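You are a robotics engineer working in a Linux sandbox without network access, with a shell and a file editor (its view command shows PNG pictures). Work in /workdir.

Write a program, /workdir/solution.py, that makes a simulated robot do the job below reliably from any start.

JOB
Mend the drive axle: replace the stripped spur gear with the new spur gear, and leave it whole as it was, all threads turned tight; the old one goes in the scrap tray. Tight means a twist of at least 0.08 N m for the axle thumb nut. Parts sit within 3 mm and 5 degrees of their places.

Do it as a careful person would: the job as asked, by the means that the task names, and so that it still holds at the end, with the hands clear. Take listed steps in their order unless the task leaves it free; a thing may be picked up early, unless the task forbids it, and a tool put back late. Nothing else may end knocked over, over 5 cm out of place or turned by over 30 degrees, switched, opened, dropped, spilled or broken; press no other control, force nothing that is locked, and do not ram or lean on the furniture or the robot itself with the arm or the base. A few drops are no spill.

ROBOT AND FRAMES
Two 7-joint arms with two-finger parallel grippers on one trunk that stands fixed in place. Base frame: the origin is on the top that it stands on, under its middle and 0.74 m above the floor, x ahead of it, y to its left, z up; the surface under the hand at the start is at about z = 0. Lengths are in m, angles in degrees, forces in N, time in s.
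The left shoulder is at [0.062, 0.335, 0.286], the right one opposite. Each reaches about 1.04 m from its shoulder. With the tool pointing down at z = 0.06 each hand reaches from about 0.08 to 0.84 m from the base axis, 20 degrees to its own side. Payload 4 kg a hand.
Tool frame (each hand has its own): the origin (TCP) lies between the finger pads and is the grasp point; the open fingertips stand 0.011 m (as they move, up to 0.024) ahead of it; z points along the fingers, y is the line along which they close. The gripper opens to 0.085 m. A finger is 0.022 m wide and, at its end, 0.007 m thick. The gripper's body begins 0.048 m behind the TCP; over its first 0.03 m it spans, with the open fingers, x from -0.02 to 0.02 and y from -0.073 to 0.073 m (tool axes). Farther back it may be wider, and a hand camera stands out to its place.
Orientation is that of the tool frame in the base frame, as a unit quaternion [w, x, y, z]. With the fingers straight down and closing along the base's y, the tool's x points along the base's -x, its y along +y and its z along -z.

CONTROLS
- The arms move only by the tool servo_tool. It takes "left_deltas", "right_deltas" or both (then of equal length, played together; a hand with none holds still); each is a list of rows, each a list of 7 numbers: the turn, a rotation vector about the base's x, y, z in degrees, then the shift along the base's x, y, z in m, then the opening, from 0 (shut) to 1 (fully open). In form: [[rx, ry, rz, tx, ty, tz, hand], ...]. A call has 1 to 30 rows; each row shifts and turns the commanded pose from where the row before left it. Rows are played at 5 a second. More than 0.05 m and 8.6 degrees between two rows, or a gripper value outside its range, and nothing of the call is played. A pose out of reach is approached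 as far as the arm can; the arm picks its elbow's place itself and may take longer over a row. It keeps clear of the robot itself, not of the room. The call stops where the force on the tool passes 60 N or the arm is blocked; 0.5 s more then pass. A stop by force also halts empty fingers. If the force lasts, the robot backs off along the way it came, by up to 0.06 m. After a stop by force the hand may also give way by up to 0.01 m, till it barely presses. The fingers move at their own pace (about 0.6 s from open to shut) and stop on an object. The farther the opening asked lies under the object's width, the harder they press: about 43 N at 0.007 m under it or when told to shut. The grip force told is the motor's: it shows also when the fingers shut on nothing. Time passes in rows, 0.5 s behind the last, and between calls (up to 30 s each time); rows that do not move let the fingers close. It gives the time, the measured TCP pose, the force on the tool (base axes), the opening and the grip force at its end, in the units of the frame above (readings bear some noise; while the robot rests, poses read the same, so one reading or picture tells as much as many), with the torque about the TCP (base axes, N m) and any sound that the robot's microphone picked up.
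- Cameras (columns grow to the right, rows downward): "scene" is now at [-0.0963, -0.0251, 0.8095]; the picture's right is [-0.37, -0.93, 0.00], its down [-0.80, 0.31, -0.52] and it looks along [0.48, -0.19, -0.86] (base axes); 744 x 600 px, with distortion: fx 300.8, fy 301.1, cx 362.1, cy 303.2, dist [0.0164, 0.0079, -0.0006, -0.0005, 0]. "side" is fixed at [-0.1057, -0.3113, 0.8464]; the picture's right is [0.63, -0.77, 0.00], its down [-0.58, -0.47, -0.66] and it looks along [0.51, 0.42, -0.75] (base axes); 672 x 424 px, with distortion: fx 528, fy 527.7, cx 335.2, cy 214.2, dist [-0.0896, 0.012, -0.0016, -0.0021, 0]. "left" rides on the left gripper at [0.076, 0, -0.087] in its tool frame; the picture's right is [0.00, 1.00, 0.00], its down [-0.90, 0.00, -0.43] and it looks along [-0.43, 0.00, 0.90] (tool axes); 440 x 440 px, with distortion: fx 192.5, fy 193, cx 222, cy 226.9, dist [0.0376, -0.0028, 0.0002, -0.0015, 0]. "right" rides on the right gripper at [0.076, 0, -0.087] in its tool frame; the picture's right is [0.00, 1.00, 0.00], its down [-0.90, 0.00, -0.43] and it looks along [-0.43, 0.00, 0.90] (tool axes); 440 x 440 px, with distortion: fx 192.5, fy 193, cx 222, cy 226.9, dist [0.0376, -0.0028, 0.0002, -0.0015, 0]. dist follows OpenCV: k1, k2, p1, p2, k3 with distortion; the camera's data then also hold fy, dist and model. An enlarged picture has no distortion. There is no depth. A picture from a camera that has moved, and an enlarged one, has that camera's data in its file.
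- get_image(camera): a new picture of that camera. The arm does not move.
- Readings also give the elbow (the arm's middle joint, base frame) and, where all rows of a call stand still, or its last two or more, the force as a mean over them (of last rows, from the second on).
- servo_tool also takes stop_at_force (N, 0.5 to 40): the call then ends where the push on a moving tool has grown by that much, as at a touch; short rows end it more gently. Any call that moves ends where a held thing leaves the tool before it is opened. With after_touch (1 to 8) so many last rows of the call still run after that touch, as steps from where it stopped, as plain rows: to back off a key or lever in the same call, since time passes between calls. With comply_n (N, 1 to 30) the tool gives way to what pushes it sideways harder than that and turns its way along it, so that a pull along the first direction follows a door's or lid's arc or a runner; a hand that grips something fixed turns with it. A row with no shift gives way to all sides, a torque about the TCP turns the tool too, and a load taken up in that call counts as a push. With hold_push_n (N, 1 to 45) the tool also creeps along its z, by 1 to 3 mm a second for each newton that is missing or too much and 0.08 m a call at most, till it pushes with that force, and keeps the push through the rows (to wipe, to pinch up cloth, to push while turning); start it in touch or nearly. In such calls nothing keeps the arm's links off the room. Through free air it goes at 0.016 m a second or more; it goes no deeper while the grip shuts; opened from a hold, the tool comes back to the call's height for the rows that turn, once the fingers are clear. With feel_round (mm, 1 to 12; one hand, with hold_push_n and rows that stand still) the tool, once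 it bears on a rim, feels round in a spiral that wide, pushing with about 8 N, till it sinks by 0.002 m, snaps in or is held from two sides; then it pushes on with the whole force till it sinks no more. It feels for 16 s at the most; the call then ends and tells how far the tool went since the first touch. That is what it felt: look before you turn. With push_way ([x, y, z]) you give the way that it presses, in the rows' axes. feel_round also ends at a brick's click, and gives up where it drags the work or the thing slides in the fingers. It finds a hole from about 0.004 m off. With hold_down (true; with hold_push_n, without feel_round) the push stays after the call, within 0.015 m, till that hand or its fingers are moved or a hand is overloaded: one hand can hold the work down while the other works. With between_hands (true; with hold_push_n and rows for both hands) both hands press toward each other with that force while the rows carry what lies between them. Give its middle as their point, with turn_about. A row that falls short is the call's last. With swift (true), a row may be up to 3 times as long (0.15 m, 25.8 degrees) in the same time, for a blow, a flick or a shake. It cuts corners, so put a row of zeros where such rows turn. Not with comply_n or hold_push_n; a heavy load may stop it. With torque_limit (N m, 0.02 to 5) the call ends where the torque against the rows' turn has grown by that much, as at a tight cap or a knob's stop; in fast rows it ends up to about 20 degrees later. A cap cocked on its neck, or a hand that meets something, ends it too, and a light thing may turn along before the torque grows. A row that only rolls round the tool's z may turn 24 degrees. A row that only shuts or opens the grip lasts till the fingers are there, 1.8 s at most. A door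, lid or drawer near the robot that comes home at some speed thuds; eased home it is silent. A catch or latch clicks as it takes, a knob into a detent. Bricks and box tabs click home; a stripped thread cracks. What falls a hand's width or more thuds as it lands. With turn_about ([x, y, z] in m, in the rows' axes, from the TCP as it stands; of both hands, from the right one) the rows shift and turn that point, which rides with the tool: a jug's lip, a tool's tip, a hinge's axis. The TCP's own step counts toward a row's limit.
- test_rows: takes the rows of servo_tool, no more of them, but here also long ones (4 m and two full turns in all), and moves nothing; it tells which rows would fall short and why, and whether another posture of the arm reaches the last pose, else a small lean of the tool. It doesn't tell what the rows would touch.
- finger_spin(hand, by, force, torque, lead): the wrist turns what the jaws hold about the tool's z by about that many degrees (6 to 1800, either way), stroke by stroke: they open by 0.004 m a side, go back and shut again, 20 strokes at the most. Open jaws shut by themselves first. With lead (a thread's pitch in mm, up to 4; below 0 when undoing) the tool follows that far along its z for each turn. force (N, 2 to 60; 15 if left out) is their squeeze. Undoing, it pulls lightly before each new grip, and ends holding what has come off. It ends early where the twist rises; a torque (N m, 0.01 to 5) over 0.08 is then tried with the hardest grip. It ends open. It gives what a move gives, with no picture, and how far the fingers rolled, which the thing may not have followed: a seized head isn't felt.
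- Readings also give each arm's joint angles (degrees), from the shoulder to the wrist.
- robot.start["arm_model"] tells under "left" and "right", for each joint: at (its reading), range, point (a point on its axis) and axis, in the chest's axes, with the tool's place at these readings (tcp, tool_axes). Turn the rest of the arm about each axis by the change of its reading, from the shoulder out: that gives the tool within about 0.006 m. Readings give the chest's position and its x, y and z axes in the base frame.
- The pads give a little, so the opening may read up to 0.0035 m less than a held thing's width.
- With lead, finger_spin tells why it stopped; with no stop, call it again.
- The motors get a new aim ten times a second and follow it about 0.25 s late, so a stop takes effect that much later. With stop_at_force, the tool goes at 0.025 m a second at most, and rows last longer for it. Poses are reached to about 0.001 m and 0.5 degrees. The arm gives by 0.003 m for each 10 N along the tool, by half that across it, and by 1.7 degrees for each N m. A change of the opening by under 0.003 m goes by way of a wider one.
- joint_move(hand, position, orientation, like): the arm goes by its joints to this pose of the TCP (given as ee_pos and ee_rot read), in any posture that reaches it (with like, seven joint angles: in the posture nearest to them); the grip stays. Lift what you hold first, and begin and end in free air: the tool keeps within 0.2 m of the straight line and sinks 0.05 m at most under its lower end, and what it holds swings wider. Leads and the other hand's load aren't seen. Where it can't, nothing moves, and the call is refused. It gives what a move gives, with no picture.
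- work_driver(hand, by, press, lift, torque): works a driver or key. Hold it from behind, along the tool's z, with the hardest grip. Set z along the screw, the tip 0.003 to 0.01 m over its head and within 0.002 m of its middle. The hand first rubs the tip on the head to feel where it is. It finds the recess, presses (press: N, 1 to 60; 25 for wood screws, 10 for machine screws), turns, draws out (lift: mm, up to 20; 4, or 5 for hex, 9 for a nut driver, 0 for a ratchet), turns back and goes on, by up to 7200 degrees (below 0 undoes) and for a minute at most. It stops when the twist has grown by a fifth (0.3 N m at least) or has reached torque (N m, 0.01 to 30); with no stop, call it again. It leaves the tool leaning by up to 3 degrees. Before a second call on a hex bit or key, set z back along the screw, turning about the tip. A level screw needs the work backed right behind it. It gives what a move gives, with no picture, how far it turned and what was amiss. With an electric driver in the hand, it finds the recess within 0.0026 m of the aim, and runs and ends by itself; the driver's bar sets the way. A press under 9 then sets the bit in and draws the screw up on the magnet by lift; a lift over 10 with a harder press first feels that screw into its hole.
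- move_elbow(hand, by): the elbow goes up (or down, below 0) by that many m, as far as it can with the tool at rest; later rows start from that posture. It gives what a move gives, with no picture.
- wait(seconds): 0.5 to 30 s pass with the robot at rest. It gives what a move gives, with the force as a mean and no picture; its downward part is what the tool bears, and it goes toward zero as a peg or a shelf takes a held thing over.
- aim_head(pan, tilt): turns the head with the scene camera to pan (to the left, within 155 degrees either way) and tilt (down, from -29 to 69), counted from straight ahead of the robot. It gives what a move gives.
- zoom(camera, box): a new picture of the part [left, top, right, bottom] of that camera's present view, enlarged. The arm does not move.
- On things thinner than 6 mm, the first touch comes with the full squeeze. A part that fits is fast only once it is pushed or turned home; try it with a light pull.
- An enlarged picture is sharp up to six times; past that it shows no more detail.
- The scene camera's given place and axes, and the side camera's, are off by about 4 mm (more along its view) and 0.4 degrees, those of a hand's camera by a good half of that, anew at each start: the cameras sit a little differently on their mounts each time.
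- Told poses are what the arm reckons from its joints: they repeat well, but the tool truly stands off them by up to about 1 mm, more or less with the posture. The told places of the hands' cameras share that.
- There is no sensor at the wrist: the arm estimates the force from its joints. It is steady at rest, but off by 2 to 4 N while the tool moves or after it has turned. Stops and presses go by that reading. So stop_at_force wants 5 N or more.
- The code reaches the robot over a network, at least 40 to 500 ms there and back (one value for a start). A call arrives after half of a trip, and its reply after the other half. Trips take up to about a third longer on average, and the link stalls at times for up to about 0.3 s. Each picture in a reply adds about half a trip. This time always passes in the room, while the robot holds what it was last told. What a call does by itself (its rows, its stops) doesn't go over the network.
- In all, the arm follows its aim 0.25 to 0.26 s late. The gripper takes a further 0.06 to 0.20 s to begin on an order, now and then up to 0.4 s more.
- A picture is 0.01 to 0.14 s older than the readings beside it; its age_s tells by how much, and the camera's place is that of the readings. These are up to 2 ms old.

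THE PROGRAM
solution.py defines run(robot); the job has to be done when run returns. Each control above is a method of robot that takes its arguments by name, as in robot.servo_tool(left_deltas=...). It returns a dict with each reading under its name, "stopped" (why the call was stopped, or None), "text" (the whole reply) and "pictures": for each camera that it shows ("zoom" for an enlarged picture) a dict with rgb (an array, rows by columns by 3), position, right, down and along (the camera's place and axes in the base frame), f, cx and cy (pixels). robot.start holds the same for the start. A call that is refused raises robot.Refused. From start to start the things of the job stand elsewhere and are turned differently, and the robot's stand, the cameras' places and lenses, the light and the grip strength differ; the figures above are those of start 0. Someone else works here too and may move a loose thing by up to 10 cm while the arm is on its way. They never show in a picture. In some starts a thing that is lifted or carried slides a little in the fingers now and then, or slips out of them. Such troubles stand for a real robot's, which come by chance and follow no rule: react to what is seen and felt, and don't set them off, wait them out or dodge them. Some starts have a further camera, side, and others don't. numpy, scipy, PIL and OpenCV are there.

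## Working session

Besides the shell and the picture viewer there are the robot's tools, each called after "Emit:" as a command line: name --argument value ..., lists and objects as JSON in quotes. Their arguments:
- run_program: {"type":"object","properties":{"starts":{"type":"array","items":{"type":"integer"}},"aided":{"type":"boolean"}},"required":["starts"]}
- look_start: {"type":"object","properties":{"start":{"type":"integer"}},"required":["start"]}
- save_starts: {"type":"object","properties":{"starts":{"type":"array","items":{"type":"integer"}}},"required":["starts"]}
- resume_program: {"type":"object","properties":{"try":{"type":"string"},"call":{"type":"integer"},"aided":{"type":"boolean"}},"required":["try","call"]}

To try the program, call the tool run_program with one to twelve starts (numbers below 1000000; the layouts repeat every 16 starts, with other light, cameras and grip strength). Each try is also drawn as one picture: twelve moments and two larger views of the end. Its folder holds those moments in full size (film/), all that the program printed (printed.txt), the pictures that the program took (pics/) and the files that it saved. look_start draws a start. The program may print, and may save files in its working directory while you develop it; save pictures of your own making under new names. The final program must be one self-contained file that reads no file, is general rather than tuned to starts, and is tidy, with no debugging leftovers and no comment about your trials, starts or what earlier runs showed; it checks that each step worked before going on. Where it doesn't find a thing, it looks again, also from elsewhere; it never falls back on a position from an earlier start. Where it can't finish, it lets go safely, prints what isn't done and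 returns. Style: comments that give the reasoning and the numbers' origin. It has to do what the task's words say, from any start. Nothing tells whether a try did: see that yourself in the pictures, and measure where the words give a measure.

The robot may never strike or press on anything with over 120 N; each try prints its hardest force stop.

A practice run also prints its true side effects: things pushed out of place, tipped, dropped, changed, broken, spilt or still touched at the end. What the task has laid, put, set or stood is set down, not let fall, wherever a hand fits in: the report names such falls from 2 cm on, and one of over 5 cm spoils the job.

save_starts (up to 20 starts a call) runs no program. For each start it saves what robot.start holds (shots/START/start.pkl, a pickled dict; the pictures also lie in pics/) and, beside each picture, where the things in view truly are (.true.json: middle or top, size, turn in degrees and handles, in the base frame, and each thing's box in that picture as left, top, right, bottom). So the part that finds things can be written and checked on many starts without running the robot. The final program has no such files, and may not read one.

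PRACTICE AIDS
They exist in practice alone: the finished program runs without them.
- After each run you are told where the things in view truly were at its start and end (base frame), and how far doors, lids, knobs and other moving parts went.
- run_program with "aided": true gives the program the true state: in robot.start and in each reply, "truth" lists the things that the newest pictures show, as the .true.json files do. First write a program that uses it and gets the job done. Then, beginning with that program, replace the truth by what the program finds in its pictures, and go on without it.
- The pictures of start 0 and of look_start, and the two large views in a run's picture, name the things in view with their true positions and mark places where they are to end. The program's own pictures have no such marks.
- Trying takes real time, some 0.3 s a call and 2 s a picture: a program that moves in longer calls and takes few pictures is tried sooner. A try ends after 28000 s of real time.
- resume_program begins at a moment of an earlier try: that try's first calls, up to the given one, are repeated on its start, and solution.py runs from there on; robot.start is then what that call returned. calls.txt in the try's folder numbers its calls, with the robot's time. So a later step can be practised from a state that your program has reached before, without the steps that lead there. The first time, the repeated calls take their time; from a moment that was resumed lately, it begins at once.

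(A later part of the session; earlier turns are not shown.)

```bash
cd /workdir && wc -l src/*.py && cat src/50_job.py
```

```text
  101 src/00_head.py
  107 src/10_shapes.py
  256 src/20_view.py
  246 src/30_arm.py
  152 src/40_bench.py
  860 src/50_job.py
 1722 total


# ---------------------------------------------------------------- the job

# width: the opening that holds a part; waist: how high over its foot the pads bear;
# depth: how far the fingertips reach past that, which keeps them just off what lies beneath;
# leeway: how far the opening may be off that width if the fingers do have the part.
Grip = namedtuple("Grip", "width waist depth leeway", defaults=[3 * MM])
# seat: the height of its foot on the axle, which the drawings add up to;
# tilts: how it can lie once it has fallen over, on its side or on two of its rims.
Part = namedtuple("Part", "name shape seat tilts grip")
NUT = Part("thumb nut", NUT_SHAPE, 0.1162, (90, 180), Grip(0.0173, 0.0067, 0.0057))
CONE = Part("thrust cone", CONE_SHAPE, 0.102, (90, 117, 180), Grip(0.0157, 0.006, 0.0016))
WHEEL = Part("foam wheel", WHEEL_SHAPE, 0.072, (90, 180), Grip(0.0517, 0.017, 0.010))
HUB = Part("drive hub", HUB_SHAPE, 0.060, (117, 180), Grip(0.0175, 0.0075, 0.003))
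OLD_GEAR = Part("stripped gear", GEAR_SHAPE, 0.050, (22, 90, 158, 180), Grip(0.0477, 0.005, 0.004))
NEW_GEAR = OLD_GEAR._replace(name="new gear")
SMALL = (NUT, CONE, HUB)
FLANGE = Grip(0.0277, 0.0015, 0.003)  # a fallen hub's flange would be in the way of any other grip

TIP = SHAFT_SHAPE.height
PLATE = 0.005  # the thickness of the clamp's plate
PITCH = 0.8  # mm, an M5 thread
THREAD_START = NUT.seat + 6 * PITCH * MM  # the nut rests here, six turns up, before it is turned
TOLERANCE = 3 * MM  # how near its place the job wants a part
TIGHT = 0.16  # N m: twice what is asked, and less than makes the fingers slip round the nut
PALM = 0.048  # the gripper's body begins this far behind the TCP
HALF_FINGER = 0.011
BY_EDGE = 0.006  # this far off the pads' middle a small part is still held well
PLAY = 0.014  # the fingers open this much wider than a part
WIDE = 0.38  # the head surveys the bench this far round the axle
RIGHTS_ITSELF = 30  # let go on its rim with no more tilt than this, each part tips onto its foot
ON_SIDE = 85  # the tilt at which a part is laid down between two quarter turns
ATTEMPTS = 8  # at each step: one slip can cost three, if the part falls where it is hard to get at
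TWISTS = range(-120, 121, 15)
LEANS = (-40, -24, -12, 0, 12, 24, 40, 54)  # further than the outer two, camera or wrist would meet the bench


def from_afar(part):
    return FAR_GEAR_SHAPE if part.shape is GEAR_SHAPE else part.shape


def rough_grip(part):
    """A deep grip that gets a small part however it lies, by its sides or by its ends."""
    width, height = 2 * part.shape.radius, part.shape.height
    return Grip(width, height / 2, 0.01, width - height + 3 * MM)


def standing_lean(part, hold):
    """The tool's lean at which a part so held is upright; scrap may as well lie upside down."""
    up = hold.axes[:, 2]
    return wrap(math.degrees(math.atan2(up[0], -up[2])), 180 if part is OLD_GEAR else 360)


def feasible(lean):
    return float(np.clip(lean, LEANS[0], LEANS[-1]))


def grasp(grip, pose, yaw, lean=0.0, floor=-1.0, offset=0.0):
    """The tool's pose for gripping a part, offset toward yaw, with no corner of a finger under the floor."""
    axes = attitude(yaw, lean)
    waist = pose.place(grip.waist * Z) + turn(Z, yaw) @ X * offset
    sine, cosine, room = abs(axes[2, 0]), -axes[2, 2], waist[2] - floor
    # Short of room, first reach less deep, then take the part nearer to the pads' low corner.
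    depth = min(grip.depth, max((room - HALF_FINGER * sine) / cosine, 2.5 * MM))
    aside = np.clip(HALF_FINGER - (room - depth * cosine) / sine, 0, HALF_FINGER - 2 * MM) if lean else 0.0
    tips = waist + depth * axes[:, 2] + math.copysign(aside, lean) * axes[:, 0]
    tips[2] = max(tips[2], floor + HALF_FINGER * sine)
    return Pose(axes, tips - fingertip(grip.width) * axes[:, 2])


def rests(part, point):
    """The ways a part can lie at a point: upright, fallen over in any direction, or upside down."""
    ways = [pose.axes for pose in spins(part.shape, Pose(UPRIGHT, point), 5)]
    step = int(math.degrees(2.2 * MM / part.shape.radius))  # a fit takes hold from about 1 mm off at the rim
    ways += [turn(Z, yaw) @ turn(Y, tilt) for tilt in part.tilts for yaw in range(0, 360, step if tilt < 180 else 360)]
    return [resting(part.shape, axes, point) for axes in ways]


def tumbled(part, view, centre, near, far):
    """The best fit of a part at any tilt, on the level of a centre and between near and far off it."""
    step = 20 if part in SMALL else 10
    ways = [turn(Z, yaw) @ turn(Y, tilt) for tilt in range(0, 181, step)
            for yaw in np.linspace(0, 360, 1 + int(360 / step * math.sin(math.radians(tilt))), endpoint=False)]
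    ranked = slide_to_match(from_afar(part), view, [resting(part.shape, axes, centre) for axes in ways], far)
    poses = [pose for pose, _ in ranked if near <= apart(middle_of(part.shape, pose), centre) < far]
    return best_of(locate(part.shape, view, pose, 3 * MM, False, 10) for pose in poses[:6])


def has_colour(part, view, pose):
    """Whether a wide picture has the part's colour there, judged against the bench's grey.

    The nut is red, the hub purple, the wheel black and yellow, the cone bare metal;
    the new gear is lighter than the bench and the stripped one darker.
    """
    mask = cover(view, [pose.place(part.shape.hull)])
    if not mask.any():
        return False
    bench = np.median(view.rgb[::8, ::8], axis=(0, 1))
    red, green, blue = (np.median(view.rgb[mask > 0], axis=0) + 5) / (bench + 5)
    grey = max(red, green, blue) < 1.5 * min(red, green, blue)
    return {NUT: red > 1.8 * max(green, blue), HUB: blue > 1.4 * green, WHEEL: blue < 0.5, CONE: grey,
            NEW_GEAR: grey and green > 0.95, OLD_GEAR: grey and green < 1.0}[part]


class Job:
    """What is known of the bench and the parts, and the steps of the work."""

    def __init__(self, robot):
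        self.robot = robot
        self.arms = [Arm(robot, "left"), Arm(robot, "right")]
        self.worker = self.arm = None  # the one that works on the axle, and the one that is over the bench now
        self.head, self.head_error = robot.start["pictures"]["scene"], ZERO
        self.axle = self.tray = self.bench = self.lost_at = None
        self.centre = self.first_view = None  # where the head's wide pictures aim, and the first of them
        self.loose = {}  # where each part that is off the axle was last seen
        self.spins = {}  # how the holes of the gear and of the wheel stood on the axle
        self.held = self.hold = None  # the part in the hand, and its pose in the tool's axes
        self.square = False  # whether it sits well enough to go onto the shaft

    @property
    def shelf(self):
        """The top of the wide parts on the axle."""
        return HUB.seat if WHEEL in (self.held, *self.loose) else WHEEL.seat + WHEEL_SHAPE.height

    def park(self):
        """Raise the arm from over the axle, where it came down and so has a free way."""
        if not self.arm.parked:
            self.arm.travel(self.over_axle())
            self.arm.park()

    def use(self, arm):
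        """The arms take turns over the bench, so that neither is in the other's way."""
        if arm is not self.arm:
            self.park()
            if not self.arm.parked:
                raise Trouble("one arm cannot make way for the other")
            self.arm = arm
        return arm

    # Looking about

    def overview(self, point, radius):
        local = camera_pose(self.head).inverse().place(point)
        view = View(enlarge(self.robot, "scene", self.head, local, radius))
        view.eye = view.eye + self.head_error
        return view

    def survey(self, *solids):
        """Map the bench anew from the head's picture, with these solids on it besides axle and tray."""
        view = self.overview(self.centre, WIDE)
        self.tray = spot_tray(view) or self.tray
        centre = self.axle.origin
        # The clamp's plate and its body, the wide parts on the axle, and the slim ones.
        solids = [*solids, drum(centre, 0.064, 0, PLATE), drum(centre, 0.033, 0, 0.032),
                  drum(centre, 0.027, 0, self.shelf + 2 * MM), drum(centre, 0.009, 0, TIP)]
        self.bench = Bench(view, solids + (tray_faces(self.tray) if self.tray else []), self.arms, self.bench)
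        return view

    def view_from_above(self, point):
        """A wide picture with the hand's camera right over a point, or else from over the axle."""
        arm = self.use(self.worker)
        ways = (attitude(arm.outward(point) + twist) for twist in (0, 60, -60, 110, -110))
        poses = (Pose(axes, at(point - axes @ arm.camera.origin, 0.22)) for axes in ways)
        arm.travel(next(filter(self.accessible, poses), self.over_axle(0.26)))
        return arm.look(at(point, 0), 0.24)

    def accessible(self, tool, opening=WIDEST):
        if self.arm.parked:  # ways are tested from the posture that the arm is in
            self.arm.travel(self.over_axle())
        return not self.bench.bars(self.arm.aim.origin, tool, opening) and self.arm.reaches(tool)

    def find_axle(self):
        for pan in (0, -40, 40):
            self.robot.aim_head(pan=pan, tilt=62)
            self.head = self.robot.get_image(camera="scene")["pictures"]["scene"]
            fits = scan(AXLE_SHAPE, self.overview(turn(Z, pan) @ X * 0.3, WIDE))
            if fits and fits[0].match > MATCH_ANYWHERE - 0.05:  # the black foam's edges are faint
                return fits[0].pose
        raise Trouble("the axle is not to be seen")

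    def prepare(self):
        """Find the axle, choose the arm, and gauge that hand's camera on the axle."""
        for arm in self.arms:
            arm.park()
        self.axle = self.find_axle()
        self.centre = self.axle.origin
        self.first_view = self.survey()
        self.worker = self.arm = min(self.arms, key=lambda arm: arm.strain(self.centre))
        self.arm.travel(self.over_axle(0.22))
        self.calibrate()
        # The close look tells how far off the head's camera is.
        self.head_error = self.head_error + self.axle.origin - self.centre
        self.first_view.eye = self.first_view.told.origin + self.head_error

    def over_axle(self, z=TRAVEL, twist=0.0):
        return Pose(attitude(self.arm.outward(self.axle.origin) + twist), at(self.axle.origin, z))

    def circle_axle(self, mark):
        """Pictures of the axle from five sides, each with a mark on the axle as given in the camera's axes."""
        arm = self.arm
        arm.fingers(WIDEST)
        for z, twist, back in ((0.22, 0, 0), (TRAVEL, 0, 0.06), (0.16, 70, 0), (0.16, -70, 0), (0.16, 0, 0)):
            pose = self.over_axle(z, twist)
            arm.move(pose.shifted(-back * pose.axes[:, 0]))
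            arm.rest()
            view = arm.look(self.axle.origin + mark, 0.045)
            fit = locate(AXLE_SHAPE, view, self.axle, 0.025, level=False)
            if fit.match < 0.4:  # no better than chance
                raise Trouble("the hand's camera does not show the axle")
            self.axle = fit.pose.at_height(0)
            yield view, view.told.inverse().place(fit.pose.origin + mark)

    def calibrate(self):
        """The axle stands still while the hand turns over it: that gives it and the camera's mount."""
        arm, mark = self.arm, 0.11 * Z
        arm.mount = np.zeros(6)
        views, seen = zip(*self.circle_axle(mark))
        spread = np.array([2, 2, 3, 0.3, 0.3, 0.3])  # by so many mm and degrees a hand's camera may be off

        def misses(x):
            found = [view.correct(x[:6]).eye + view.axes @ point for view, point in zip(views, seen)]
            return np.r_[0.2 * x[:6] / spread, ((found - self.axle.origin - mark) / MM - at(x[6:], 0)).ravel()]

        # First the marks are brought together, then the edges of all the pictures at once.
        first = np.r_[least_squares(misses, np.zeros(8)).x, 0]

        def place(x):
            for view in views:
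                view.correct((first + x)[:6])
            return Pose(self.axle.axes @ turn(Z, x[8]), self.axle.origin + at((first + x)[6:8], 0) * MM)

        fit, x = refine(AXLE_SHAPE, views, place, [*spread, 3, 3, 5])
        if fit.match < 0.3:  # the arm's own error, up to 1 mm, keeps them from agreeing fully
            raise Trouble("the pictures of the axle do not agree")
        arm.mount = (first + x)[:6]
        last = locate(AXLE_SHAPE, views[-1], fit.pose, 2 * MM).pose
        self.axle = Pose(UPRIGHT, at(last.origin, 0))

    def on_axle(self, part):
        """The pose of a part on the shaft, at whatever height; None if it is not there."""
        arm = self.use(self.worker)
        arm.travel(self.over_axle())
        arm.fingers(WIDEST)
        arm.rest()
        shape = stacked([(part.shape, part.seat)], [(SHAFT_SHAPE, 0)])
        view = arm.look(at(self.axle.origin, (part.seat + TIP + part.shape.height) / 2), part.shape.radius + 0.02)
        poses = [pose for lift in np.arange(0, TIP - part.seat, 2 * MM)
                 for pose in spins(shape, self.axle.at_height(lift), 5)]
        pose = max(poses, key=lambda pose: view.sweep(shape, pose, 4)[0])
        fit = refine(shape, [view], lambda x: Pose(turn(Z, x[3]) @ pose.axes, pose.origin + x[:3] * MM),
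                     [0.3, 0.3, 3, 5])[0]
        top = self.height_of(view, fit.pose.origin + (part.seat + part.shape.height) * Z)
        LOG("on_axle", part.name, round(fit.match, 2), (fit.pose.origin - self.axle.origin) / MM, round((top - part.seat - part.shape.height) / MM, 2))
        return Pose(fit.pose.axes, at(self.axle.origin, top - part.shape.height)) if fit.match > MATCH_NEARBY else None

    def height_of(self, view, point):
        """The height at which the line of sight to a point passes the axle; it is surer than the depth."""
        ray, gap = point - view.eye, self.axle.origin - view.eye
        return view.eye[2] + ray[2] * (ray[:2] @ gap[:2]) / (ray[:2] @ ray[:2])

    def views_about(self, point, first=None):
        """Wide pictures, one after the other: the head's, then the hand's from over several places."""
        if first is None:
            self.park()
        yield first or self.survey()
        yield self.view_from_above(point)
        for bearing in (0, 90, 270, 180):
            way = turn(Z, heading(self.axle.origin) + bearing) @ X
            yield self.view_from_above(self.axle.origin + way * (0.15 if bearing % 180 else 0.04))

    def floor_at(self, point):
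        if apart(point, self.axle.origin) < 0.045:
            return at(point, PLATE)
        return at(point, TRAY_FLOOR if self.tray and in_tray(self.tray, point) else 0)

    def sightings(self, part, first=None):
        """The places on the bench where wide pictures seem to show a part, as they turn up.

        A standing part is known by its edges.  One that has fallen over is just a patch of its
< truncated lines 289-559 >
...arm.travel(tool)
        clear = np.ptp(pose.place(shape.hull)[:, 2]) + 4 * MM
        self.descend(tool.shifted(clear * Z))
        seen = self.study(part, [pose])
        if seen is None:
            return False
        self.reach_down(tool.shifted(at(middle_of(shape, seen) - middle_of(shape, pose), 0)), clear)
        self.grip(part, seen, grip)
        arm.move(arm.aim.shifted(0.015 * Z), 0.01)
        return True

    def pick_off_shelf(self, part):
        """Take a small part that has fallen onto the wheel or the gear; tells whether it lay there."""
        arm, centre = self.arm, at(self.axle.origin, self.shelf)
        pose, match = tumbled(part, arm.look(centre, 0.04), centre, 0.008, WHEEL_SHAPE.radius)
        LOG("shelf", part.name, round(match, 2), pose and ((middle_of(part.shape, pose) - centre) / MM, round(tilt_of(pose.axes))))
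        if match < MATCH_ANYWHERE - 0.1:  # the shaft may hide some of it
            return False
        # The fingers close past the shaft, not toward it.
        grip, outward = rough_grip(part), arm.outward(centre)
        yaw = outward + wrap(heading(middle_of(part.shape, pose) - centre) - outward, 180)
        arm.fingers(grip.width + PLAY)
        self.reach_down(grasp(grip, pose, yaw, floor=self.shelf + MM), 0.03)
        self.grip(part, pose, grip)
        self.draw(arm.aim.at_height(TRAVEL))
        return True

    def take(self, part, pose):
        """Pick a part up with a hand that reaches it; tells whether one did and found it there.

        The other arm goes first where the working one is nearly stretched out (strained by
        over 0.13 m), or has failed twice.
        """
        def handicap(arm):
            return arm.strain(pose.origin) + 0.13 * (arm is not self.worker) + 0.09 * len(arm.failures(pose.origin))

        for arm in sorted(self.arms, key=handicap):
            self.use(arm)
            with suppress(OutOfReach):
                return self.pick_up(part, pose)
        return False

    def fetch(self, part):
        """Get a part into a hand from wherever it is."""
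        if self.held is part or (part in self.loose and self.take(part, self.loose[part])):
            return
        if part not in self.loose:
            pose = self.on_axle(part)
            if pose:
                return self.pull_off(part, pose)
            if part in SMALL and self.pick_off_shelf(part):
                return
        for pose in self.sightings(part):
            if self.take(part, pose):
                return

    def obtain(self, part, square):
        """Get a part into the working hand, squarely if asked; till then it is set down and taken anew.

        The other hand's camera is not gauged: up to 4 mm off, it does for a grip, but not for a bore.
        """
        for _ in range(6):
            self.fetch(part)
            if self.arm is self.worker and (self.square or not square):
                return
            self.set_aside(part)
        raise Trouble(f"the {part.name} cannot be gripped properly")

    # Putting

    def laying(self, part, hold, point, twist, lean):
        """The tool's pose at which a part so held, or a finger beside it, comes to bear at a point."""
        axes = attitude(self.arm.outward(point) + twist, lean)
        tool = resting(part.shape, axes @ hold.axes, point).then(hold.inverse())
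        corner = tool.origin[2] + fingertip(part.grip.width) * axes[2, 2] - HALF_FINGER * abs(axes[2, 0])
        return tool.shifted(max(point[2] - corner, 0) * Z)

    def set_down(self, tool, play=PLAY):
        """Lower the held part till it bears, and only then let go."""
        arm, part = self.arm, self.held
        self.descend(tool.shifted(0.036 * Z))  # even the wheel may have been moved there meanwhile
        if not arm.lower(tool.origin[2] - 0.012) or arm.aim.origin[2] > tool.origin[2] + 0.012:
            raise Trouble(f"the {part.name} does not come to rest")
        if not arm.gripping:
            raise Trouble(f"the {part.name} slipped out")
        self.loose[part] = self.carried()
        self.release(play)

    def spot_costs(self, radius):
        """Wanted near the axle: 0.035 m round the part for the fingers, 0.09 m for the gripper, an easy reach."""
        self.survey()
        return 30 * (distances(self.axle.origin) + 30 * np.maximum(radius + 0.035 - self.bench.room, 0)
                     + 4 * np.maximum(0.09 - depth_in(self.bench.heights < 0.1), 0)
                     + 15 * np.maximum(self.arm.strain(GRID), self.worker.strain(GRID)))

    def free_spots(self, radius, count):
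        """Places where the bench is seen to be bare, each with its cost."""
        cost = self.spot_costs(radius)
        if cost.min() > 15:  # a good one costs about 4, so the arm must hide those; over the axle it hides less
            self.arm.travel(self.over_axle())
            cost = self.spot_costs(radius)
        for _ in range(count):
            cell = np.unravel_index(np.argmin(cost), cost.shape)
            if self.bench.room[cell] > radius:
                yield cost[cell], GRID[cell]
            cost[distances(GRID[cell]) < 0.04] = np.inf

    def set_aside(self, part):
        """Stand a part on the bench.  One that cannot be turned that far at once is laid on its side."""
        self.fetch(part)
        self.check_hold()
        needed = standing_lean(part, self.hold)
        on_side = abs(needed - feasible(needed)) > RIGHTS_ITSELF + 5
        lean = feasible(needed - on_side * math.copysign(ON_SIDE, needed))
        plans = []
        for cost, spot in self.free_spots(part.shape.radius, 4 if self.square else 14):
            # Unless it is the same as this one, the next grip needs room as well.
            regrips = [grasp(part.grip, Pose(UPRIGHT, spot), self.arm.outward(spot) + twist)
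                       for twist in TWISTS[::2] if not self.square]
            for twist in TWISTS:
                tool = self.laying(part, self.hold, spot, twist, lean)
                if on_side:
                    laid = tool.then(self.hold)
                    regrips = [grasp(part.grip, laid, heading(way * laid.axes[:, 2]), -40 * way, MM) for way in (1, -1)]
                plans += [(cost + 20, [tool])] + [(cost, [tool, regrip]) for regrip in regrips]
        tool = self.choose(plans, self.arm.opening + PLAY)
        self.arm.travel(tool)
        self.set_down(tool)

    def tray_plans(self, part, hold):
        """Flat and in the middle is best, but close to the shoulder the arm needs some leeway."""
        middle = at(self.tray.origin, TRAY_FLOOR)
        out, flat = turn(Z, self.arm.outward(middle)) @ X * MM, standing_lean(part, hold)
        return [(abs(off) + shift / 3, [self.laying(part, hold, middle + shift * out, twist, flat + off)])
                for twist in TWISTS for off in (0, -10, 10, -20, 20) for shift in (0, 12)]

    def scrap(self, part):
        """Lay a part in the middle of the scrap tray, unless it lies there already."""
        arm = self.worker
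        if part in self.loose and self.scrapped():
            return
        self.obtain(part, square=False)
        self.check_hold()
        self.find_tray(self.survey())
        self.bench.clear(self.tray.origin, 0.05)
        tool = self.choose(self.tray_plans(part, self.hold), arm.opening + PLAY)
        arm.travel(tool)
        arm.rest()
        tray = spot_tray(arm.look(self.tray.origin, 0.18), self.carried().place(part.shape.hull))
        if tray is None:
            raise Trouble("the scrap tray is no longer there")
        tool, self.tray = tool.shifted(tray.origin - self.tray.origin), tray
        arm.travel(tool)
        self.set_down(tool, 8 * MM)  # opened wider, the fingers' linkages would meet the rim
        if not self.scrapped():
            raise Trouble(f"the {part.name} does not lie in the tray")

    def scrapped(self):
        """Whether a look from above shows a gear flat on the tray's floor."""
        self.find_tray(self.view_from_above(self.tray.origin))
        view, middle = self.arm.look(self.tray.origin, 0.08), at(self.tray.origin, TRAY_FLOOR)
        poses = [resting(GEAR_SHAPE, turn(Y, tilt), middle) for tilt in (0, 180)]
        fit = best_of(locate(FAR_GEAR_SHAPE, view, pose, 0.04) for pose in poses)
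        LOG("scrapped", round(fit.match, 2), self.tray.inverse().place(fit.pose.origin) / MM)
        return fit.match > MATCH_NEARBY and in_tray(self.tray, fit.pose.origin, 0.018)

    def presenting(self, foot):
        """The tool's pose that has the held part upright at a point, with its holes as they were."""
        axes = attitude(self.arm.outward(foot), standing_lean(self.held, self.hold))
        shape = self.held.shape
        if shape.period:
            axes = turn(Z, wrap(self.spins[shape] - heading(axes @ self.hold.axes[:, 0]), shape.period)) @ axes
        return Pose(axes, foot - axes @ self.hold.origin)

    def slide_on(self, level):
        """Lower the held part over the shaft till its foot is at this level."""
        arm, part = self.arm, self.held
        start = at(self.axle.origin, TIP + 8 * MM)
        arm.travel(self.presenting(start))
        for _ in range(2):  # the second look catches a slide during the first correction
            self.check_hold()
            if not self.square:
                raise Trouble(f"the {part.name} sits askew in the fingers")
            arm.move(self.presenting(start), 0.01)
            arm.settle()
        # The palm must stay over the shaft's tip, so a gear slides the last few millimetres alone.
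        lowest = TIP - PALM + 1.5 * MM
        for _ in range(5):  # it may catch on the tip, the shaft's shoulder or the part beneath
            arm.lower(max(lowest, arm.tool.origin[2] + level - 6 * MM - self.carried().origin[2]))
            self.check_hold()
            LOG("slide_on", part.name, round((self.carried().origin[2] - level) / MM, 1), (self.carried().origin - self.axle.origin)[:2] / MM)
            if self.carried().origin[2] < level + 2.5 * MM or arm.tool.origin[2] < lowest + 1.5 * MM:
                return
            arm.feel()
        self.square = False  # the next attempt is to begin with a new grip
        raise Trouble(f"the {part.name} does not go onto the axle")

    def seated(self, part, level):
        pose = self.on_axle(part)
        return pose is not None and pose.origin[2] < level + TOLERANCE

    def mount(self, part):
        """Put a part on the axle, and see that it sits at its height."""
        level = THREAD_START if part is NUT else part.seat
        if self.held or part in self.loose or not self.seated(part, level):
            self.obtain(part, square=True)
            self.slide_on(level)
            self.release()
            if not self.seated(part, level):
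                raise Trouble(f"the {part.name} is not seated")
        if part is NUT:
            self.screw_on()

    # The thread

    def reach_nut(self, pose, twist):
        """Set the open fingers round the nut, with the wrist turned back by half a stroke."""
        if pose is None:
            raise Trouble("the nut is not on the axle")
        self.arm.fingers(NUT.grip.width + PLAY)
        self.reach_down(grasp(NUT.grip, pose, self.arm.outward(pose.origin) + twist), NUT_SHAPE.height + 3 * MM)
        self.arm.settle()

    def unscrew(self, pose):
        """Turn the nut till it comes away in the fingers, centring them anew every 2.5 turns."""
        arm = self.arm
        for _ in range(8):
            self.reach_nut(pose, -60)
            hold = arm.tool.inverse().then(pose)
            if "come off" in arm.spin(-900, lead=-PITCH, force=25):
                return self.grip(NUT, arm.tool.then(hold), NUT.grip)
            pose = self.on_axle(NUT)
        raise Trouble("the nut does not come off")

    def screw_on(self):
        """Run the nut down.  It is tight once it sits at its height and twice resists the torque."""
        pose, resisted = self.on_axle(NUT), 0
        for _ in range(9):
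            self.reach_nut(pose, 60)
            stopped = self.arm.spin(90 if resisted else 900, lead=PITCH, force=20, torque=TIGHT)
            resisted = resisted + 1 if "torque" in stopped else 0
            pose = self.on_axle(NUT)
            if resisted == 2:
                if pose is None or pose.origin[2] > NUT.seat + TOLERANCE / 2:
                    self.fetch(NUT)
                    raise Trouble("the nut jammed before it was home")
                return
        raise Trouble("the nut does not become tight")

    # The whole

    def recover(self):
        """Get clear after a trouble; a part that is still in the fingers stays there."""
        arm = self.arm
        if arm is None:
            return
        arm.shunned += [arm.chosen] if arm.chosen else []
        arm.rest()
        if self.held and not arm.gripping:
            self.held, self.lost_at = None, arm.tool
        if self.held is None:
            arm.fingers(arm.opening + PLAY / 2)
        arm.rise()

    def persist(self, step, *parts):
        """Do a step, in several attempts if need be; these avoid the poses that have failed."""
        for arm in self.arms:
            arm.chosen, arm.shunned = None, []
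        for attempt in range(1, ATTEMPTS + 1):
            try:
                if attempt > 1:
                    self.recover()
                return step(*parts)
            except (Trouble, self.robot.Refused) as trouble:
                if attempt == ATTEMPTS:
                    raise
                print(f"Trying again: {trouble}.")

    def steps(self):
        return [("find the axle", self.prepare), ("find the new gear and the scrap tray", self.take_stock),
                *((f"take off the {part.name}", self.set_aside, part) for part in (NUT, CONE, WHEEL, HUB)),
                ("lay the stripped gear in the scrap tray", self.scrap, OLD_GEAR),
                *((f"put on the {part.name}", self.mount, part) for part in (NEW_GEAR, HUB, WHEEL, CONE, NUT)),
                ("see that the stripped gear is still in the tray", self.scrap, OLD_GEAR)]

    def withdraw(self):
        """Put down what is still held, and raise the hand clear of the work."""
        if self.held:
            self.set_aside(self.held)
        if self.arm:
            self.recover()
            self.arm.rise(0.28)


def run(robot):
    job = Job(robot)
    steps = job.steps()
    try:
        while steps:
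            LOG("=====", steps[0][0])
            job.persist(*steps[0][1:])
            steps.pop(0)
        print("The axle is mended and the stripped gear lies in the scrap tray.")
    except Exception as fault:  # whatever it is, the hand must still let go safely
        print(f"Stopped: {fault}. Not done: {'; '.join(step[0] for step in steps)}.")
        LOG(traceback.format_exc())
    try:
        job.persist(job.withdraw)
    except (Trouble, robot.Refused) as trouble:
        print(f"The hand is not clear: {trouble}.")
```

```bash
cd /workdir && cat src/40_bench.py
```

```text
# ---------------------------------------------------------------- the bench from above

# Points on the bench top, as far round the robot as the hands work.
CELL = 2 * MM
GRID = np.stack(np.meshgrid(np.arange(-0.1, 0.9, CELL), np.arange(-0.7, 0.7, CELL), [0.0], indexing="ij"), -1)[:, :, 0]
# The scrap tray's outer measures, and the thickness of its floor.
TRAY_SIZE = np.array([0.110, 0.100, 0.025])
TRAY_FLOOR = 0.004


def cells(points):
    index = np.round((np.asarray(points)[..., :2] - GRID[0, 0, :2]) / CELL).astype(int)
    return tuple(np.clip(index, 0, np.array(GRID.shape[:2]) - 1).T)


def distances(point):
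    return np.linalg.norm((GRID - point)[..., :2], axis=-1)


def flatten(view, layer, z=0.0, outside=0.0):
    """A layer of a picture, laid out on the grid as if all that it shows were at height z."""
    pixels = np.clip(view.pixels(GRID + z * Z), -10, 2000).astype(np.float32)
    return cv2.remap(layer.astype(np.float32), pixels, None, cv2.INTER_LINEAR, borderValue=outside)


def depth_in(mask):
    """For each cell of a mask, its distance from the mask's border."""
    return cv2.distanceTransform(mask.astype(np.uint8), cv2.DIST_L2, 5) * CELL


def drum(centre, radius, *levels):
    """Points round an upright cylinder, at these heights."""
    return np.array([at(centre, z) + radius * turn(Z, angle)[0] for z in levels for angle in range(0, 360, 30)])


def tray_faces(tray):
    """The corners of the tray's bottom and of each of its walls."""
    corners = np.array([(x, y, z) for x in (-0.5, 0.5) for y in (-0.5, 0.5) for z in (0, 1)])
    return [tray.place(corners[corners[:, axis] == end] * TRAY_SIZE)
            for axis, end in ((2, 0), (0, -0.5), (0, 0.5), (1, -0.5), (1, 0.5))]


def in_tray(tray, point, margin=0.0):
    return bool((np.abs(tray.inverse().place(point)) < TRAY_SIZE / 2 - margin)[:2].all())


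def cover(view, solids):
    """The pixels that these solids (convex sets of points) take up."""
    mask = np.zeros(view.size[::-1], np.uint8)
    for solid in solids:
        cv2.fillConvexPoly(mask, cv2.convexHull(np.clip(view.pixels(solid), -5000, 5000).astype(np.int32)), 1)
    return mask


def spot_tray(view, *in_front):
    """The scrap tray is the one strongly green patch of its size; None if there is none.

    Its outline scores 1 if it is full of green and has none round it, as a green mat would.
    Solids in front of it count neither way, so with those a lower score must do.
    """
    red, green, blue = cv2.split(cv2.GaussianBlur(np.log(view.rgb.astype(np.float32) + 10), (0, 0), 1.5))
    greenness = green - (red + blue) / 2
    level = 0.7 * TRAY_SIZE[2]  # its outline is mostly the rim, partly the foot
    seen = flatten(view, 1 - cover(view, in_front), level) * view.shows(GRID + level * Z)
    # Green means 20 to 30 % more of it than the picture's own colour cast has.
    patch = seen * flatten(view, np.clip((greenness - np.median(greenness) - 0.18) / 0.1, 0, 1), level)
    offsets = np.stack([*np.mgrid[-50:51, -50:51] * CELL, np.zeros((101, 101))], -1)
    best = Fit(None, 0.15 if in_front else 0.35)
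    for yaw in range(0, 180, 6):
        beyond = (np.abs(offsets @ turn(Z, yaw)) - TRAY_SIZE / 2)[..., :2].max(axis=-1)
        inside = np.interp(beyond, [-0.02, -0.012, -0.003, 0.003], [0.1, 1, 1, 0])  # things may lie in its middle
        border = 0.5 * (np.abs(beyond - 0.012) < 0.009)
        scores = (cv2.filter2D(patch, -1, 2 * inside - border) - cv2.filter2D(seen, -1, inside)) / inside.sum()
        cell = np.unravel_index(np.argmax(scores), scores.shape)
        if scores[cell] > best.match:
            best = Fit(Pose(turn(Z, yaw), GRID[cell]), scores[cell])
    LOG("tray", round(float(best.match), 2), best.pose and best.pose.origin / MM)
    return best.pose


@cache
def hand_points(opening):
    """Points under the fingers, the gripper, its camera and the wrist, and on the line of sight, in tool axes."""
    pad, tip = opening / 2, fingertip(opening)
    finger = [(pad, tip), (pad + 0.007, tip), (pad + 0.018, tip - 0.025), (pad + 0.03, tip - 0.04)]
    points = [(x, side * y, z) for x in (-0.011, 0, 0.011) for side in (-1, 1) for y, z in finger]
    points += [(x, y, -0.048) for x in (-0.02, 0, 0.02) for y in np.linspace(-0.065, 0.065, 13)]
    points += [(x, y, -0.068) for x in (0.05, 0.065, 0.08, 0.097) for y in np.linspace(-0.025, 0.025, 5)]
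    points += [(0.025, 0, -0.013), (0.05, 0, -0.05)]
    wrist = [drum(ZERO, 0.04, -0.078), drum(ZERO, 0.05, -0.12, -0.16, -0.2, -0.25), drum(ZERO, 0.11, -0.31)]
    return np.vstack([points, *wrist])


class Bench:
    """Where a wide picture shows bare bench, and how high all else may stand.

    The bench is plain, so it is the largest region without edges.  Of the rest only the
    outline is known; it is taken to rise from there as steeply as the leaning leaflet does,
    2.5 in 1.  Known solids are entered as they are, and what is hidden stays as it was before.
    """

    def __init__(self, view, solids, arms, before):
        limbs = []
        for arm in arms:  # an arm is up to 0.12 m thick
            joints, _, tool = arm.links(arm.reading("joint angles"))
            chain = [at(joints[0], 0.03), *joints, tool.origin, tool.place(arm.camera.origin * 1.25)]
            ends = [drum(end, 0.06, end[2] - 0.03, end[2] + 0.04) for end in chain]
            limbs += [np.vstack(pair) for pair in zip(ends, ends[1:])]
        hidden = cover(view, solids + limbs)
        hidden = depth_in(flatten(view, hidden) < 0.5) < 0.008
        edginess = flatten(view, cv2.GaussianBlur(view.strength, (0, 0), 1.5), outside=9.0)
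        plain = edginess < max(view.grain, FAINTEST_EDGE)
        # Keeping 5 mm off all edges closes the gaps in faint outlines.
        regions, _ = ndimage.label(depth_in(plain & ~hidden) > 0.005)
        self.bare = regions == 1 + np.argmax(np.bincount(regions.ravel(), minlength=2)[1:])
        self.room = depth_in(self.bare)
        self.taken = np.where(hidden, before.taken if before else False, ~self.bare)
        self.free = np.where(hidden, before.free if before else False, self.bare)
        # The robot keeps its hands this far from its own trunk and the arms' columns.
        self.solids = solids + [drum(ZERO, 0.075, 0.25)] + [drum(arm.shoulder, 0.095, 0.25) for arm in arms]
        self.clear(ZERO, 0)

    def clear(self, centre, radius):
        """Work out the heights, leaving out what the hand is reaching for."""
        within = distances(centre) < radius
        self.free |= within
        self.taken &= ~within
        self.solids = [solid for solid in self.solids if any(apart(point, centre) > radius for point in solid)]
        self.unknown = self.taken * 2.5 * np.maximum(depth_in(~self.free) - 0.005, 0)
        heights = self.unknown.astype(np.float32)
        for solid in sorted(self.solids, key=lambda solid: solid[:, 2].max()):
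            outline = cv2.convexHull(np.stack(cells(solid)[::-1], 1).astype(np.int32))
            cv2.fillConvexPoly(heights, outline, float(solid[:, 2].max()))
        # The head's camera is off by about 4 mm, so all heights fade out sideways over 0.01 m.
        self.heights = np.mean([cv2.dilate(heights, cv2.getStructuringElement(cv2.MORPH_ELLIPSE, (size, size)))
                                for size in (3, 5, 7, 9, 11)], axis=0)

    def crowding(self, tool, opening, heights=None):
        """How deep the hand would reach into things at this pose.

        From 0.025 m on the depth tells no more, so each point that is in that deep adds 1 mm instead.
        """
        points = tool.place(hand_points(round(opening, 3)))
        depths = np.clip((self.heights if heights is None else heights)[cells(points)] - points[:, 2], 0, 0.025)
        return float(depths.max() + MM * ((depths / 0.025) ** 2).sum())

    def bars(self, start, tool, opening):
        """Whether something tall stands in the way from a point across to above a pose."""
        way = [Pose(tool.axes, at(point, TRAVEL)) for point in np.linspace(start, tool.origin, 6)[2:]]
        return any(self.crowding(pose, opening, self.unknown) > 0.02 for pose in way)
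```

```bash
cd /workdir && sed -n 284,562p src/50_job.py
```

```text
        shape = from_afar(part)
        taken = [middle_of(other.shape, pose) for other, pose in self.loose.items() if other is not part]
        for view in self.views_about(last, first):
            def possible(pose):
                free = all(apart(pose.origin, point) > 0.012 for point in taken)
                return (free and apart(pose.origin, self.axle.origin) > 0.025
                        and self.bench.unknown[cells(pose.origin)] < 0.1 and has_colour(part, view, pose))

            def likely(pose):  # far from the axle, a patch or a small thing rather belongs to another job
                return possible(pose) and apart(pose.origin, self.axle.origin) < 0.28

            fits = scan(shape, view, possible if shape.radius > 0.01 else likely)
            standing = [pose for pose, match in fits if match > MATCH_ANYWHERE]
            fallen = (filter(possible, patches(shape, view, view.marks(self.first_view))) if view.tool is None
                      else filter(likely, patches(shape, view, view.marks())))
            for pose in standing[:2] + sorted(fallen, key=lambda pose: apart(pose.origin, last))[:4]:
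                if possible(pose):
                    LOG("sighted", part.name, (pose.origin / MM).round(), len(standing))
                    taken.append(pose.origin)
                    yield pose
            if view.tool is None and part in SMALL:
                yield from self.behind_axle(part, view.eye)
        raise Trouble(f"the {part.name} is not to be found within reach")

    def behind_axle(self, part, eye):
        """Look closely at what the axle hides from an eye; in a wide picture a part there merges with the clamp."""
        spot = self.axle.origin + turn(Z, heading(self.axle.origin - eye)) @ X * 0.05
        self.view_from_above(spot)
        pose, match = tumbled(part, self.arm.look(spot, 0.05), spot, 0, 0.04)
        LOG("behind", part.name, round(match, 2), pose and middle_of(part.shape, pose) / MM)
        if match > MATCH_NEARBY:
            yield pose

    def find_tray(self, first):
        for view in self.views_about(self.tray.origin if self.tray else self.axle.origin, first):
            tray = spot_tray(view)
            if tray:
                self.tray = tray
                return
        raise Trouble("the scrap tray is not to be seen")

    def take_stock(self):
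        """Nothing is taken apart before the new gear and the tray are known to be there."""
        self.find_tray(self.first_view)
        self.loose[NEW_GEAR] = next(self.sightings(NEW_GEAR, self.first_view))

    def study(self, part, poses):
        """Which of these poses, and just where, a close look shows a part in; None if in none."""
        shape = from_afar(part)
        self.arm.rest()
        view = self.arm.look(middle_of(shape, poses[0]), shape.radius + 0.022)
        best = {}
        for pose, _ in slide_to_match(shape, view, poses, 0.015):
            best.setdefault(round(tilt_of(pose.axes)), []).append(pose)
        fits = [locate(part.shape, view, pose, 3 * MM, lean=3 if tilt % 90 else 0.01)
                for tilt, ranked in best.items() for pose in ranked[:4 if tilt % 180 else 1]]
        LOG("pick", part.name, [(round(f.match, 2), round(tilt_of(f.pose.axes)), round(heading(f.pose.axes[:, 2]))) for f in fits])
        # The ends of a part on its side look much alike; if it was laid so, that settles a close decision.
        laid = at(self.loose[part].axes[:, 2], 0) if part in self.loose else ZERO
        fit = max(fits, key=lambda fit: fit.match + 0.04 * laid @ fit.pose.axes[:, 2])
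        if fit.match < MATCH_ANYWHERE:  # it may lean on something, or lie in a crack
            floor = self.floor_at(middle_of(shape, poses[0]))
            odd = tumbled(part, view, floor, 0, 0.015)
            LOG("pick odd", round(odd.match, 2), odd.pose and round(tilt_of(odd.pose.axes)))
            if odd.match > max(MATCH_ANYWHERE, fit.match + 0.1):
                return grounded(shape, view, odd.pose, floor[2])
        return fit.pose if fit.match > MATCH_NEARBY else None

    # Gripping

    def choose(self, plans, opening):
        """The first pose of the cheapest plan (cost, tool poses) that has room and is within reach.

        A cost of 1 is worth 1 mm of crowding; the map errs on the safe side by about 8 mm.
        """
        arm, known = self.arm, {}

        def cost(tool):
            crowding = self.bench.crowding(tool, opening) / MM
            failed = sum(swing(tool, other) < 25 for other in arm.failures(tool.origin))
            return crowding + 4 * max(crowding - 8, 0) + (arm.twist(tool) / 60) ** 2 + 10 * failed

        def possible(tool):
            if id(tool) not in known:
                known[id(tool)] = self.accessible(tool, opening)
            return known[id(tool)]

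        distinct = {id(tool): tool for _, tools in plans for tool in tools}
        costs = {key: cost(tool) for key, tool in distinct.items()}
        for _, tools in sorted(plans, key=lambda plan: plan[0] + sum(costs[id(tool)] for tool in plan[1])):
            if all(map(possible, tools)):
                LOG("choose", arm.side, (tools[0].origin / MM).round(), round(_, 1), [(round(arm.twist(t)), round(standing_lean(NUT, t.inverse())), round(self.bench.crowding(t, opening) / MM, 1)) for t in tools], len(known))
                arm.chosen = tools[0]
                return tools[0]
        raise OutOfReach("the place is out of reach")

    def descend(self, tool):
        """Down through free air; a hand that leans far or has little room goes by feel."""
        if tilt_of(tool.axes) > 150 and not self.bench.crowding(tool, self.arm.opening):
            self.arm.move(tool, 0.025)
        elif self.arm.move(tool, 5 * MM, 12):
            raise Trouble("something is in the hand's way")

    def reach_down(self, tool, clear):
        """Down to a pose: briskly till clear above it, then feeling the way."""
        arm = self.arm
        self.descend(tool.shifted(clear * Z))
        arm.settle()
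        if arm.lower(tool.origin[2]) and arm.aim.origin[2] > tool.origin[2] + 4 * MM:
            raise Trouble("something is in the fingers' way")

    def grip(self, part, pose, grip):
        """Shut the fingers on a part; the opening tells whether they have it."""
        self.arm.fingers(max(grip.width - grip.leeway - 7 * MM, 2 * MM))  # 7 mm under its width is the full squeeze
        if abs(self.arm.opening - grip.width) > grip.leeway:
            raise Trouble(f"the fingers missed the {part.name}")
        self.held, self.hold = part, self.arm.tool.inverse().then(pose)
        self.square = grip is part.grip and tilt_of(self.hold.axes) > 172
        self.loose.pop(part, None)

    def carried(self):
        return self.arm.tool.then(self.hold)

    def check_hold(self):
        """See how the part now sits in the fingers; it may have slid."""
        arm, shape = self.arm, self.held.shape
        if not arm.gripping:
            raise Trouble(f"the {self.held.name} slipped out")
        view = arm.look(middle_of(shape, self.carried()), shape.radius + 0.014)
        expected = view.tool.then(self.hold)
        fit, leaning = (locate(shape, view, expected, 8 * MM, False, lean) for lean in (0.01, 4))
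        # A single picture tells a lean to about 2 degrees only; less than that is left alone.
        if tilt_of(expected.axes.T @ leaning.pose.axes) > 2.5 and leaning.match > fit.match:
            fit = leaning
        LOG("hold", self.held.name, round(fit.match, 2), view.tool.inverse().then(fit.pose).origin / MM, "was", self.hold.origin / MM, "axis", np.degrees((view.tool.axes.T @ leaning.pose.axes)[:2, 2]), fit is leaning)
        # A fainter match will do where it only confirms that the part has stayed in its place.
        stayed = np.linalg.norm(fit.pose.origin - expected.origin) < 3 * MM
        seen = fit.match > MATCH_IN_HAND - 0.1 * stayed
        if seen:
            self.hold = view.tool.inverse().then(fit.pose)
        self.square = seen and tilt_of(self.hold.axes) > 168  # over the axle the hand can lean by 12 degrees

    def release(self, play=PLAY):
        """The fingers open a little first: a part that has yet to settle is guided between them."""
        width = self.arm.opening
        for gap in (4 * MM, play):
            self.arm.fingers(width + gap)
        self.held = None
        self.arm.rise()

    def pull_off(self, part, pose):
        """Draw a part up and off the shaft."""
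        arm = self.arm
        self.spins.setdefault(part.shape, heading(pose.axes[:, 0]))
        if part is NUT:
            self.unscrew(pose)
        else:
            tool = (self.gear_grasp(part, pose) if part.shape is GEAR_SHAPE
                    else grasp(part.grip, pose, arm.outward(pose.origin)))
            arm.fingers(part.grip.width + PLAY)
            arm.travel(tool)
            self.reach_down(tool, part.shape.height + 4 * MM)
            arm.settle()
            self.grip(part, pose, part.grip)
        clear = arm.aim.shifted(max(TIP + 8 * MM - self.carried().origin[2], MM) * Z)
        if part is WHEEL:
            self.draw_off_hub(clear)
        else:
            self.draw(clear)

    def draw(self, tool):
        """Move the held part along the shaft, without forcing it."""
        if self.arm.move(tool, 5 * MM, 25):
            raise Trouble(f"the {self.held.name} sticks on the axle")

    def draw_off_hub(self, tool):
        """Held 1 mm off centre, the wheel drags the hub up with it by the hub's spigot.

        So it is stirred round just over that spigot, 7 mm long, and the hub slides back as the
        wheel passes the centre.  From the top, the camera sees whether the hub has stayed.
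        """
        arm, hub = self.arm, self.axle.at_height(HUB.seat)
        low = arm.aim.shifted(0.01 * Z)
        for _ in range(4):
            self.draw(low)
            arm.stir()
            self.draw(tool)
            if has_colour(HUB, arm.look(hub.origin, 0.03), hub):
                return
        raise Trouble("the hub comes up with the wheel")

    def gear_grasp(self, part, pose):
        """Upright, the palm would meet the shaft before the fingers were round the gear.

        Leaning by 24 degrees, it passes 0.01 m beside it.  The same lean must do in the tray.
        """
        self.survey()
        self.bench.clear(pose.origin, 0.05)
        self.bench.clear(self.tray.origin, 0.05)
        plans = []
        for lean in (24, -24):
            here = [grasp(part.grip, pose, self.arm.outward(pose.origin) + twist, lean) for twist in TWISTS]
            there = self.tray_plans(part, here[0].inverse().then(pose))
            plans += [(cost + (lean < 0), [first, second]) for first in here for cost, [second] in there]
        return self.choose(plans, part.grip.width + PLAY)

    def clamp_grasp(self, part, pose):
        """By the clamp, the hand passes the wheel only leaning away and with the part at the pads' inner edge.

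        The fingertips aim between bench and plate, since the part may lie on either.
        """
        grip, bearing = rough_grip(part), heading(middle_of(part.shape, pose) - self.axle.origin)
        plans = [(abs(angle), [grasp(grip, pose, bearing + angle, -12, PLATE / 2, BY_EDGE)])
                 for angle in range(-30, 31, 15)]
        return self.choose(plans, grip.width + PLAY)

    def bench_grasp(self, part, pose):
        """The grip and the tool's pose for a loose part: one that lets it be stood up, if need be."""
        if part in SMALL and apart(middle_of(part.shape, pose), self.axle.origin) < 0.055:
            return rough_grip(part), self.clamp_grasp(part, pose)
        tilt = tilt_of(pose.axes)
        grip = FLANGE if part is HUB and tilt > 45 else part.grip
        floor = self.floor_at(pose.origin)[2] + (grip.waist - grip.depth if tilt < 5 else MM)
        if tilt > 5:  # in a crack it lies up to 2.5 mm lower than it seems
            grip = grip._replace(depth=max(grip.depth, 4 * MM))
        yaws = [self.arm.outward(pose.origin) + twist for twist in TWISTS]
        if 5 < tilt < 175:  # the fingers must close across its axis
            yaws = [heading(pose.axes[:, 2]), heading(-pose.axes[:, 2])]
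        plans, rough = [], []
        for yaw in yaws:
            for lean in LEANS:
                tool = grasp(grip, pose, yaw, lean, floor)
                needed = standing_lean(part, tool.inverse().then(pose))
                short = abs(needed - feasible(needed))
                cost = short / 3 if short <= RIGHTS_ITSELF else 25 + max(short - 90, 0)
                cost += 15 * (abs(needed) > 5)  # it would have to be set down and gripped anew
                plans.append((cost + (abs(lean) + abs(needed)) / 6 + (lean / 40) ** 2, [tool]))
        if 5 < tilt < 175 and part in SMALL:
            # Where those have no room, a rough grip gets it out into the open.  That is also the
            # first choice at a tilt that it could not keep by itself, as its height is unsure then.
            lodged = min(abs(tilt - own) for own in part.tilts) > 10
            cost = min(cost for cost, _ in plans) + (-15 if lodged else 15)
            rough = [(cost + abs(wrap(angle, 180)) / 15 + abs(offset) / MM,
                      [grasp(rough_grip(part), pose, yaws[0] + angle, 0, floor, offset)])
                     for angle in range(0, 360, 15) for offset in (0, -BY_EDGE, BY_EDGE)]
        tool = self.choose(plans + rough, grip.width + PLAY)
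        return rough_grip(part) if any(tool is other for _, [other] in rough) else grip, tool

    def pick_up(self, part, pose):
        """Take a part from the bench, looking again at each stage in case it has been moved."""
        arm, shape = self.arm, part.shape
        place = self.floor_at(middle_of(shape, pose))
        self.survey(pose.place(shape.hull))
        self.bench.clear(place, shape.radius + 0.01)
        _, above = self.bench_grasp(part, Pose(UPRIGHT, place))
        arm.fingers(part.grip.width + 2 * PLAY)
        arm.travel(above)
        self.descend(above.shifted((0.045 + shape.radius) * Z))  # clear of it, however it lies
        pose = self.study(part, rests(part, place))
        if pose and apart(middle_of(shape, pose), place) > 0.008:  # at the search's border a wrong pose may win
            pose = self.study(part, rests(part, self.floor_at(middle_of(shape, pose))))
        if pose is None:
            return False
        self.loose[part] = pose
        grip, tool = self.bench_grasp(part, pose)
        arm.fingers(grip.width + PLAY)
        if swing(tool, above) > 20:
            arm.travel(tool)
        clear = np.ptp(pose.place(shape.hull)[:, 2]) + 4 * MM
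        self.descend(tool.shifted(clear * Z))
        seen = self.study(part, [pose])
        if seen is None:
            return False
        self.reach_down(tool.shifted(at(middle_of(shape, seen) - middle_of(shape, pose), 0)), clear)
        self.grip(part, seen, grip)
        arm.move(arm.aim.shifted(0.015 * Z), 0.01)
        return True

    def pick_off_shelf(self, part):
```

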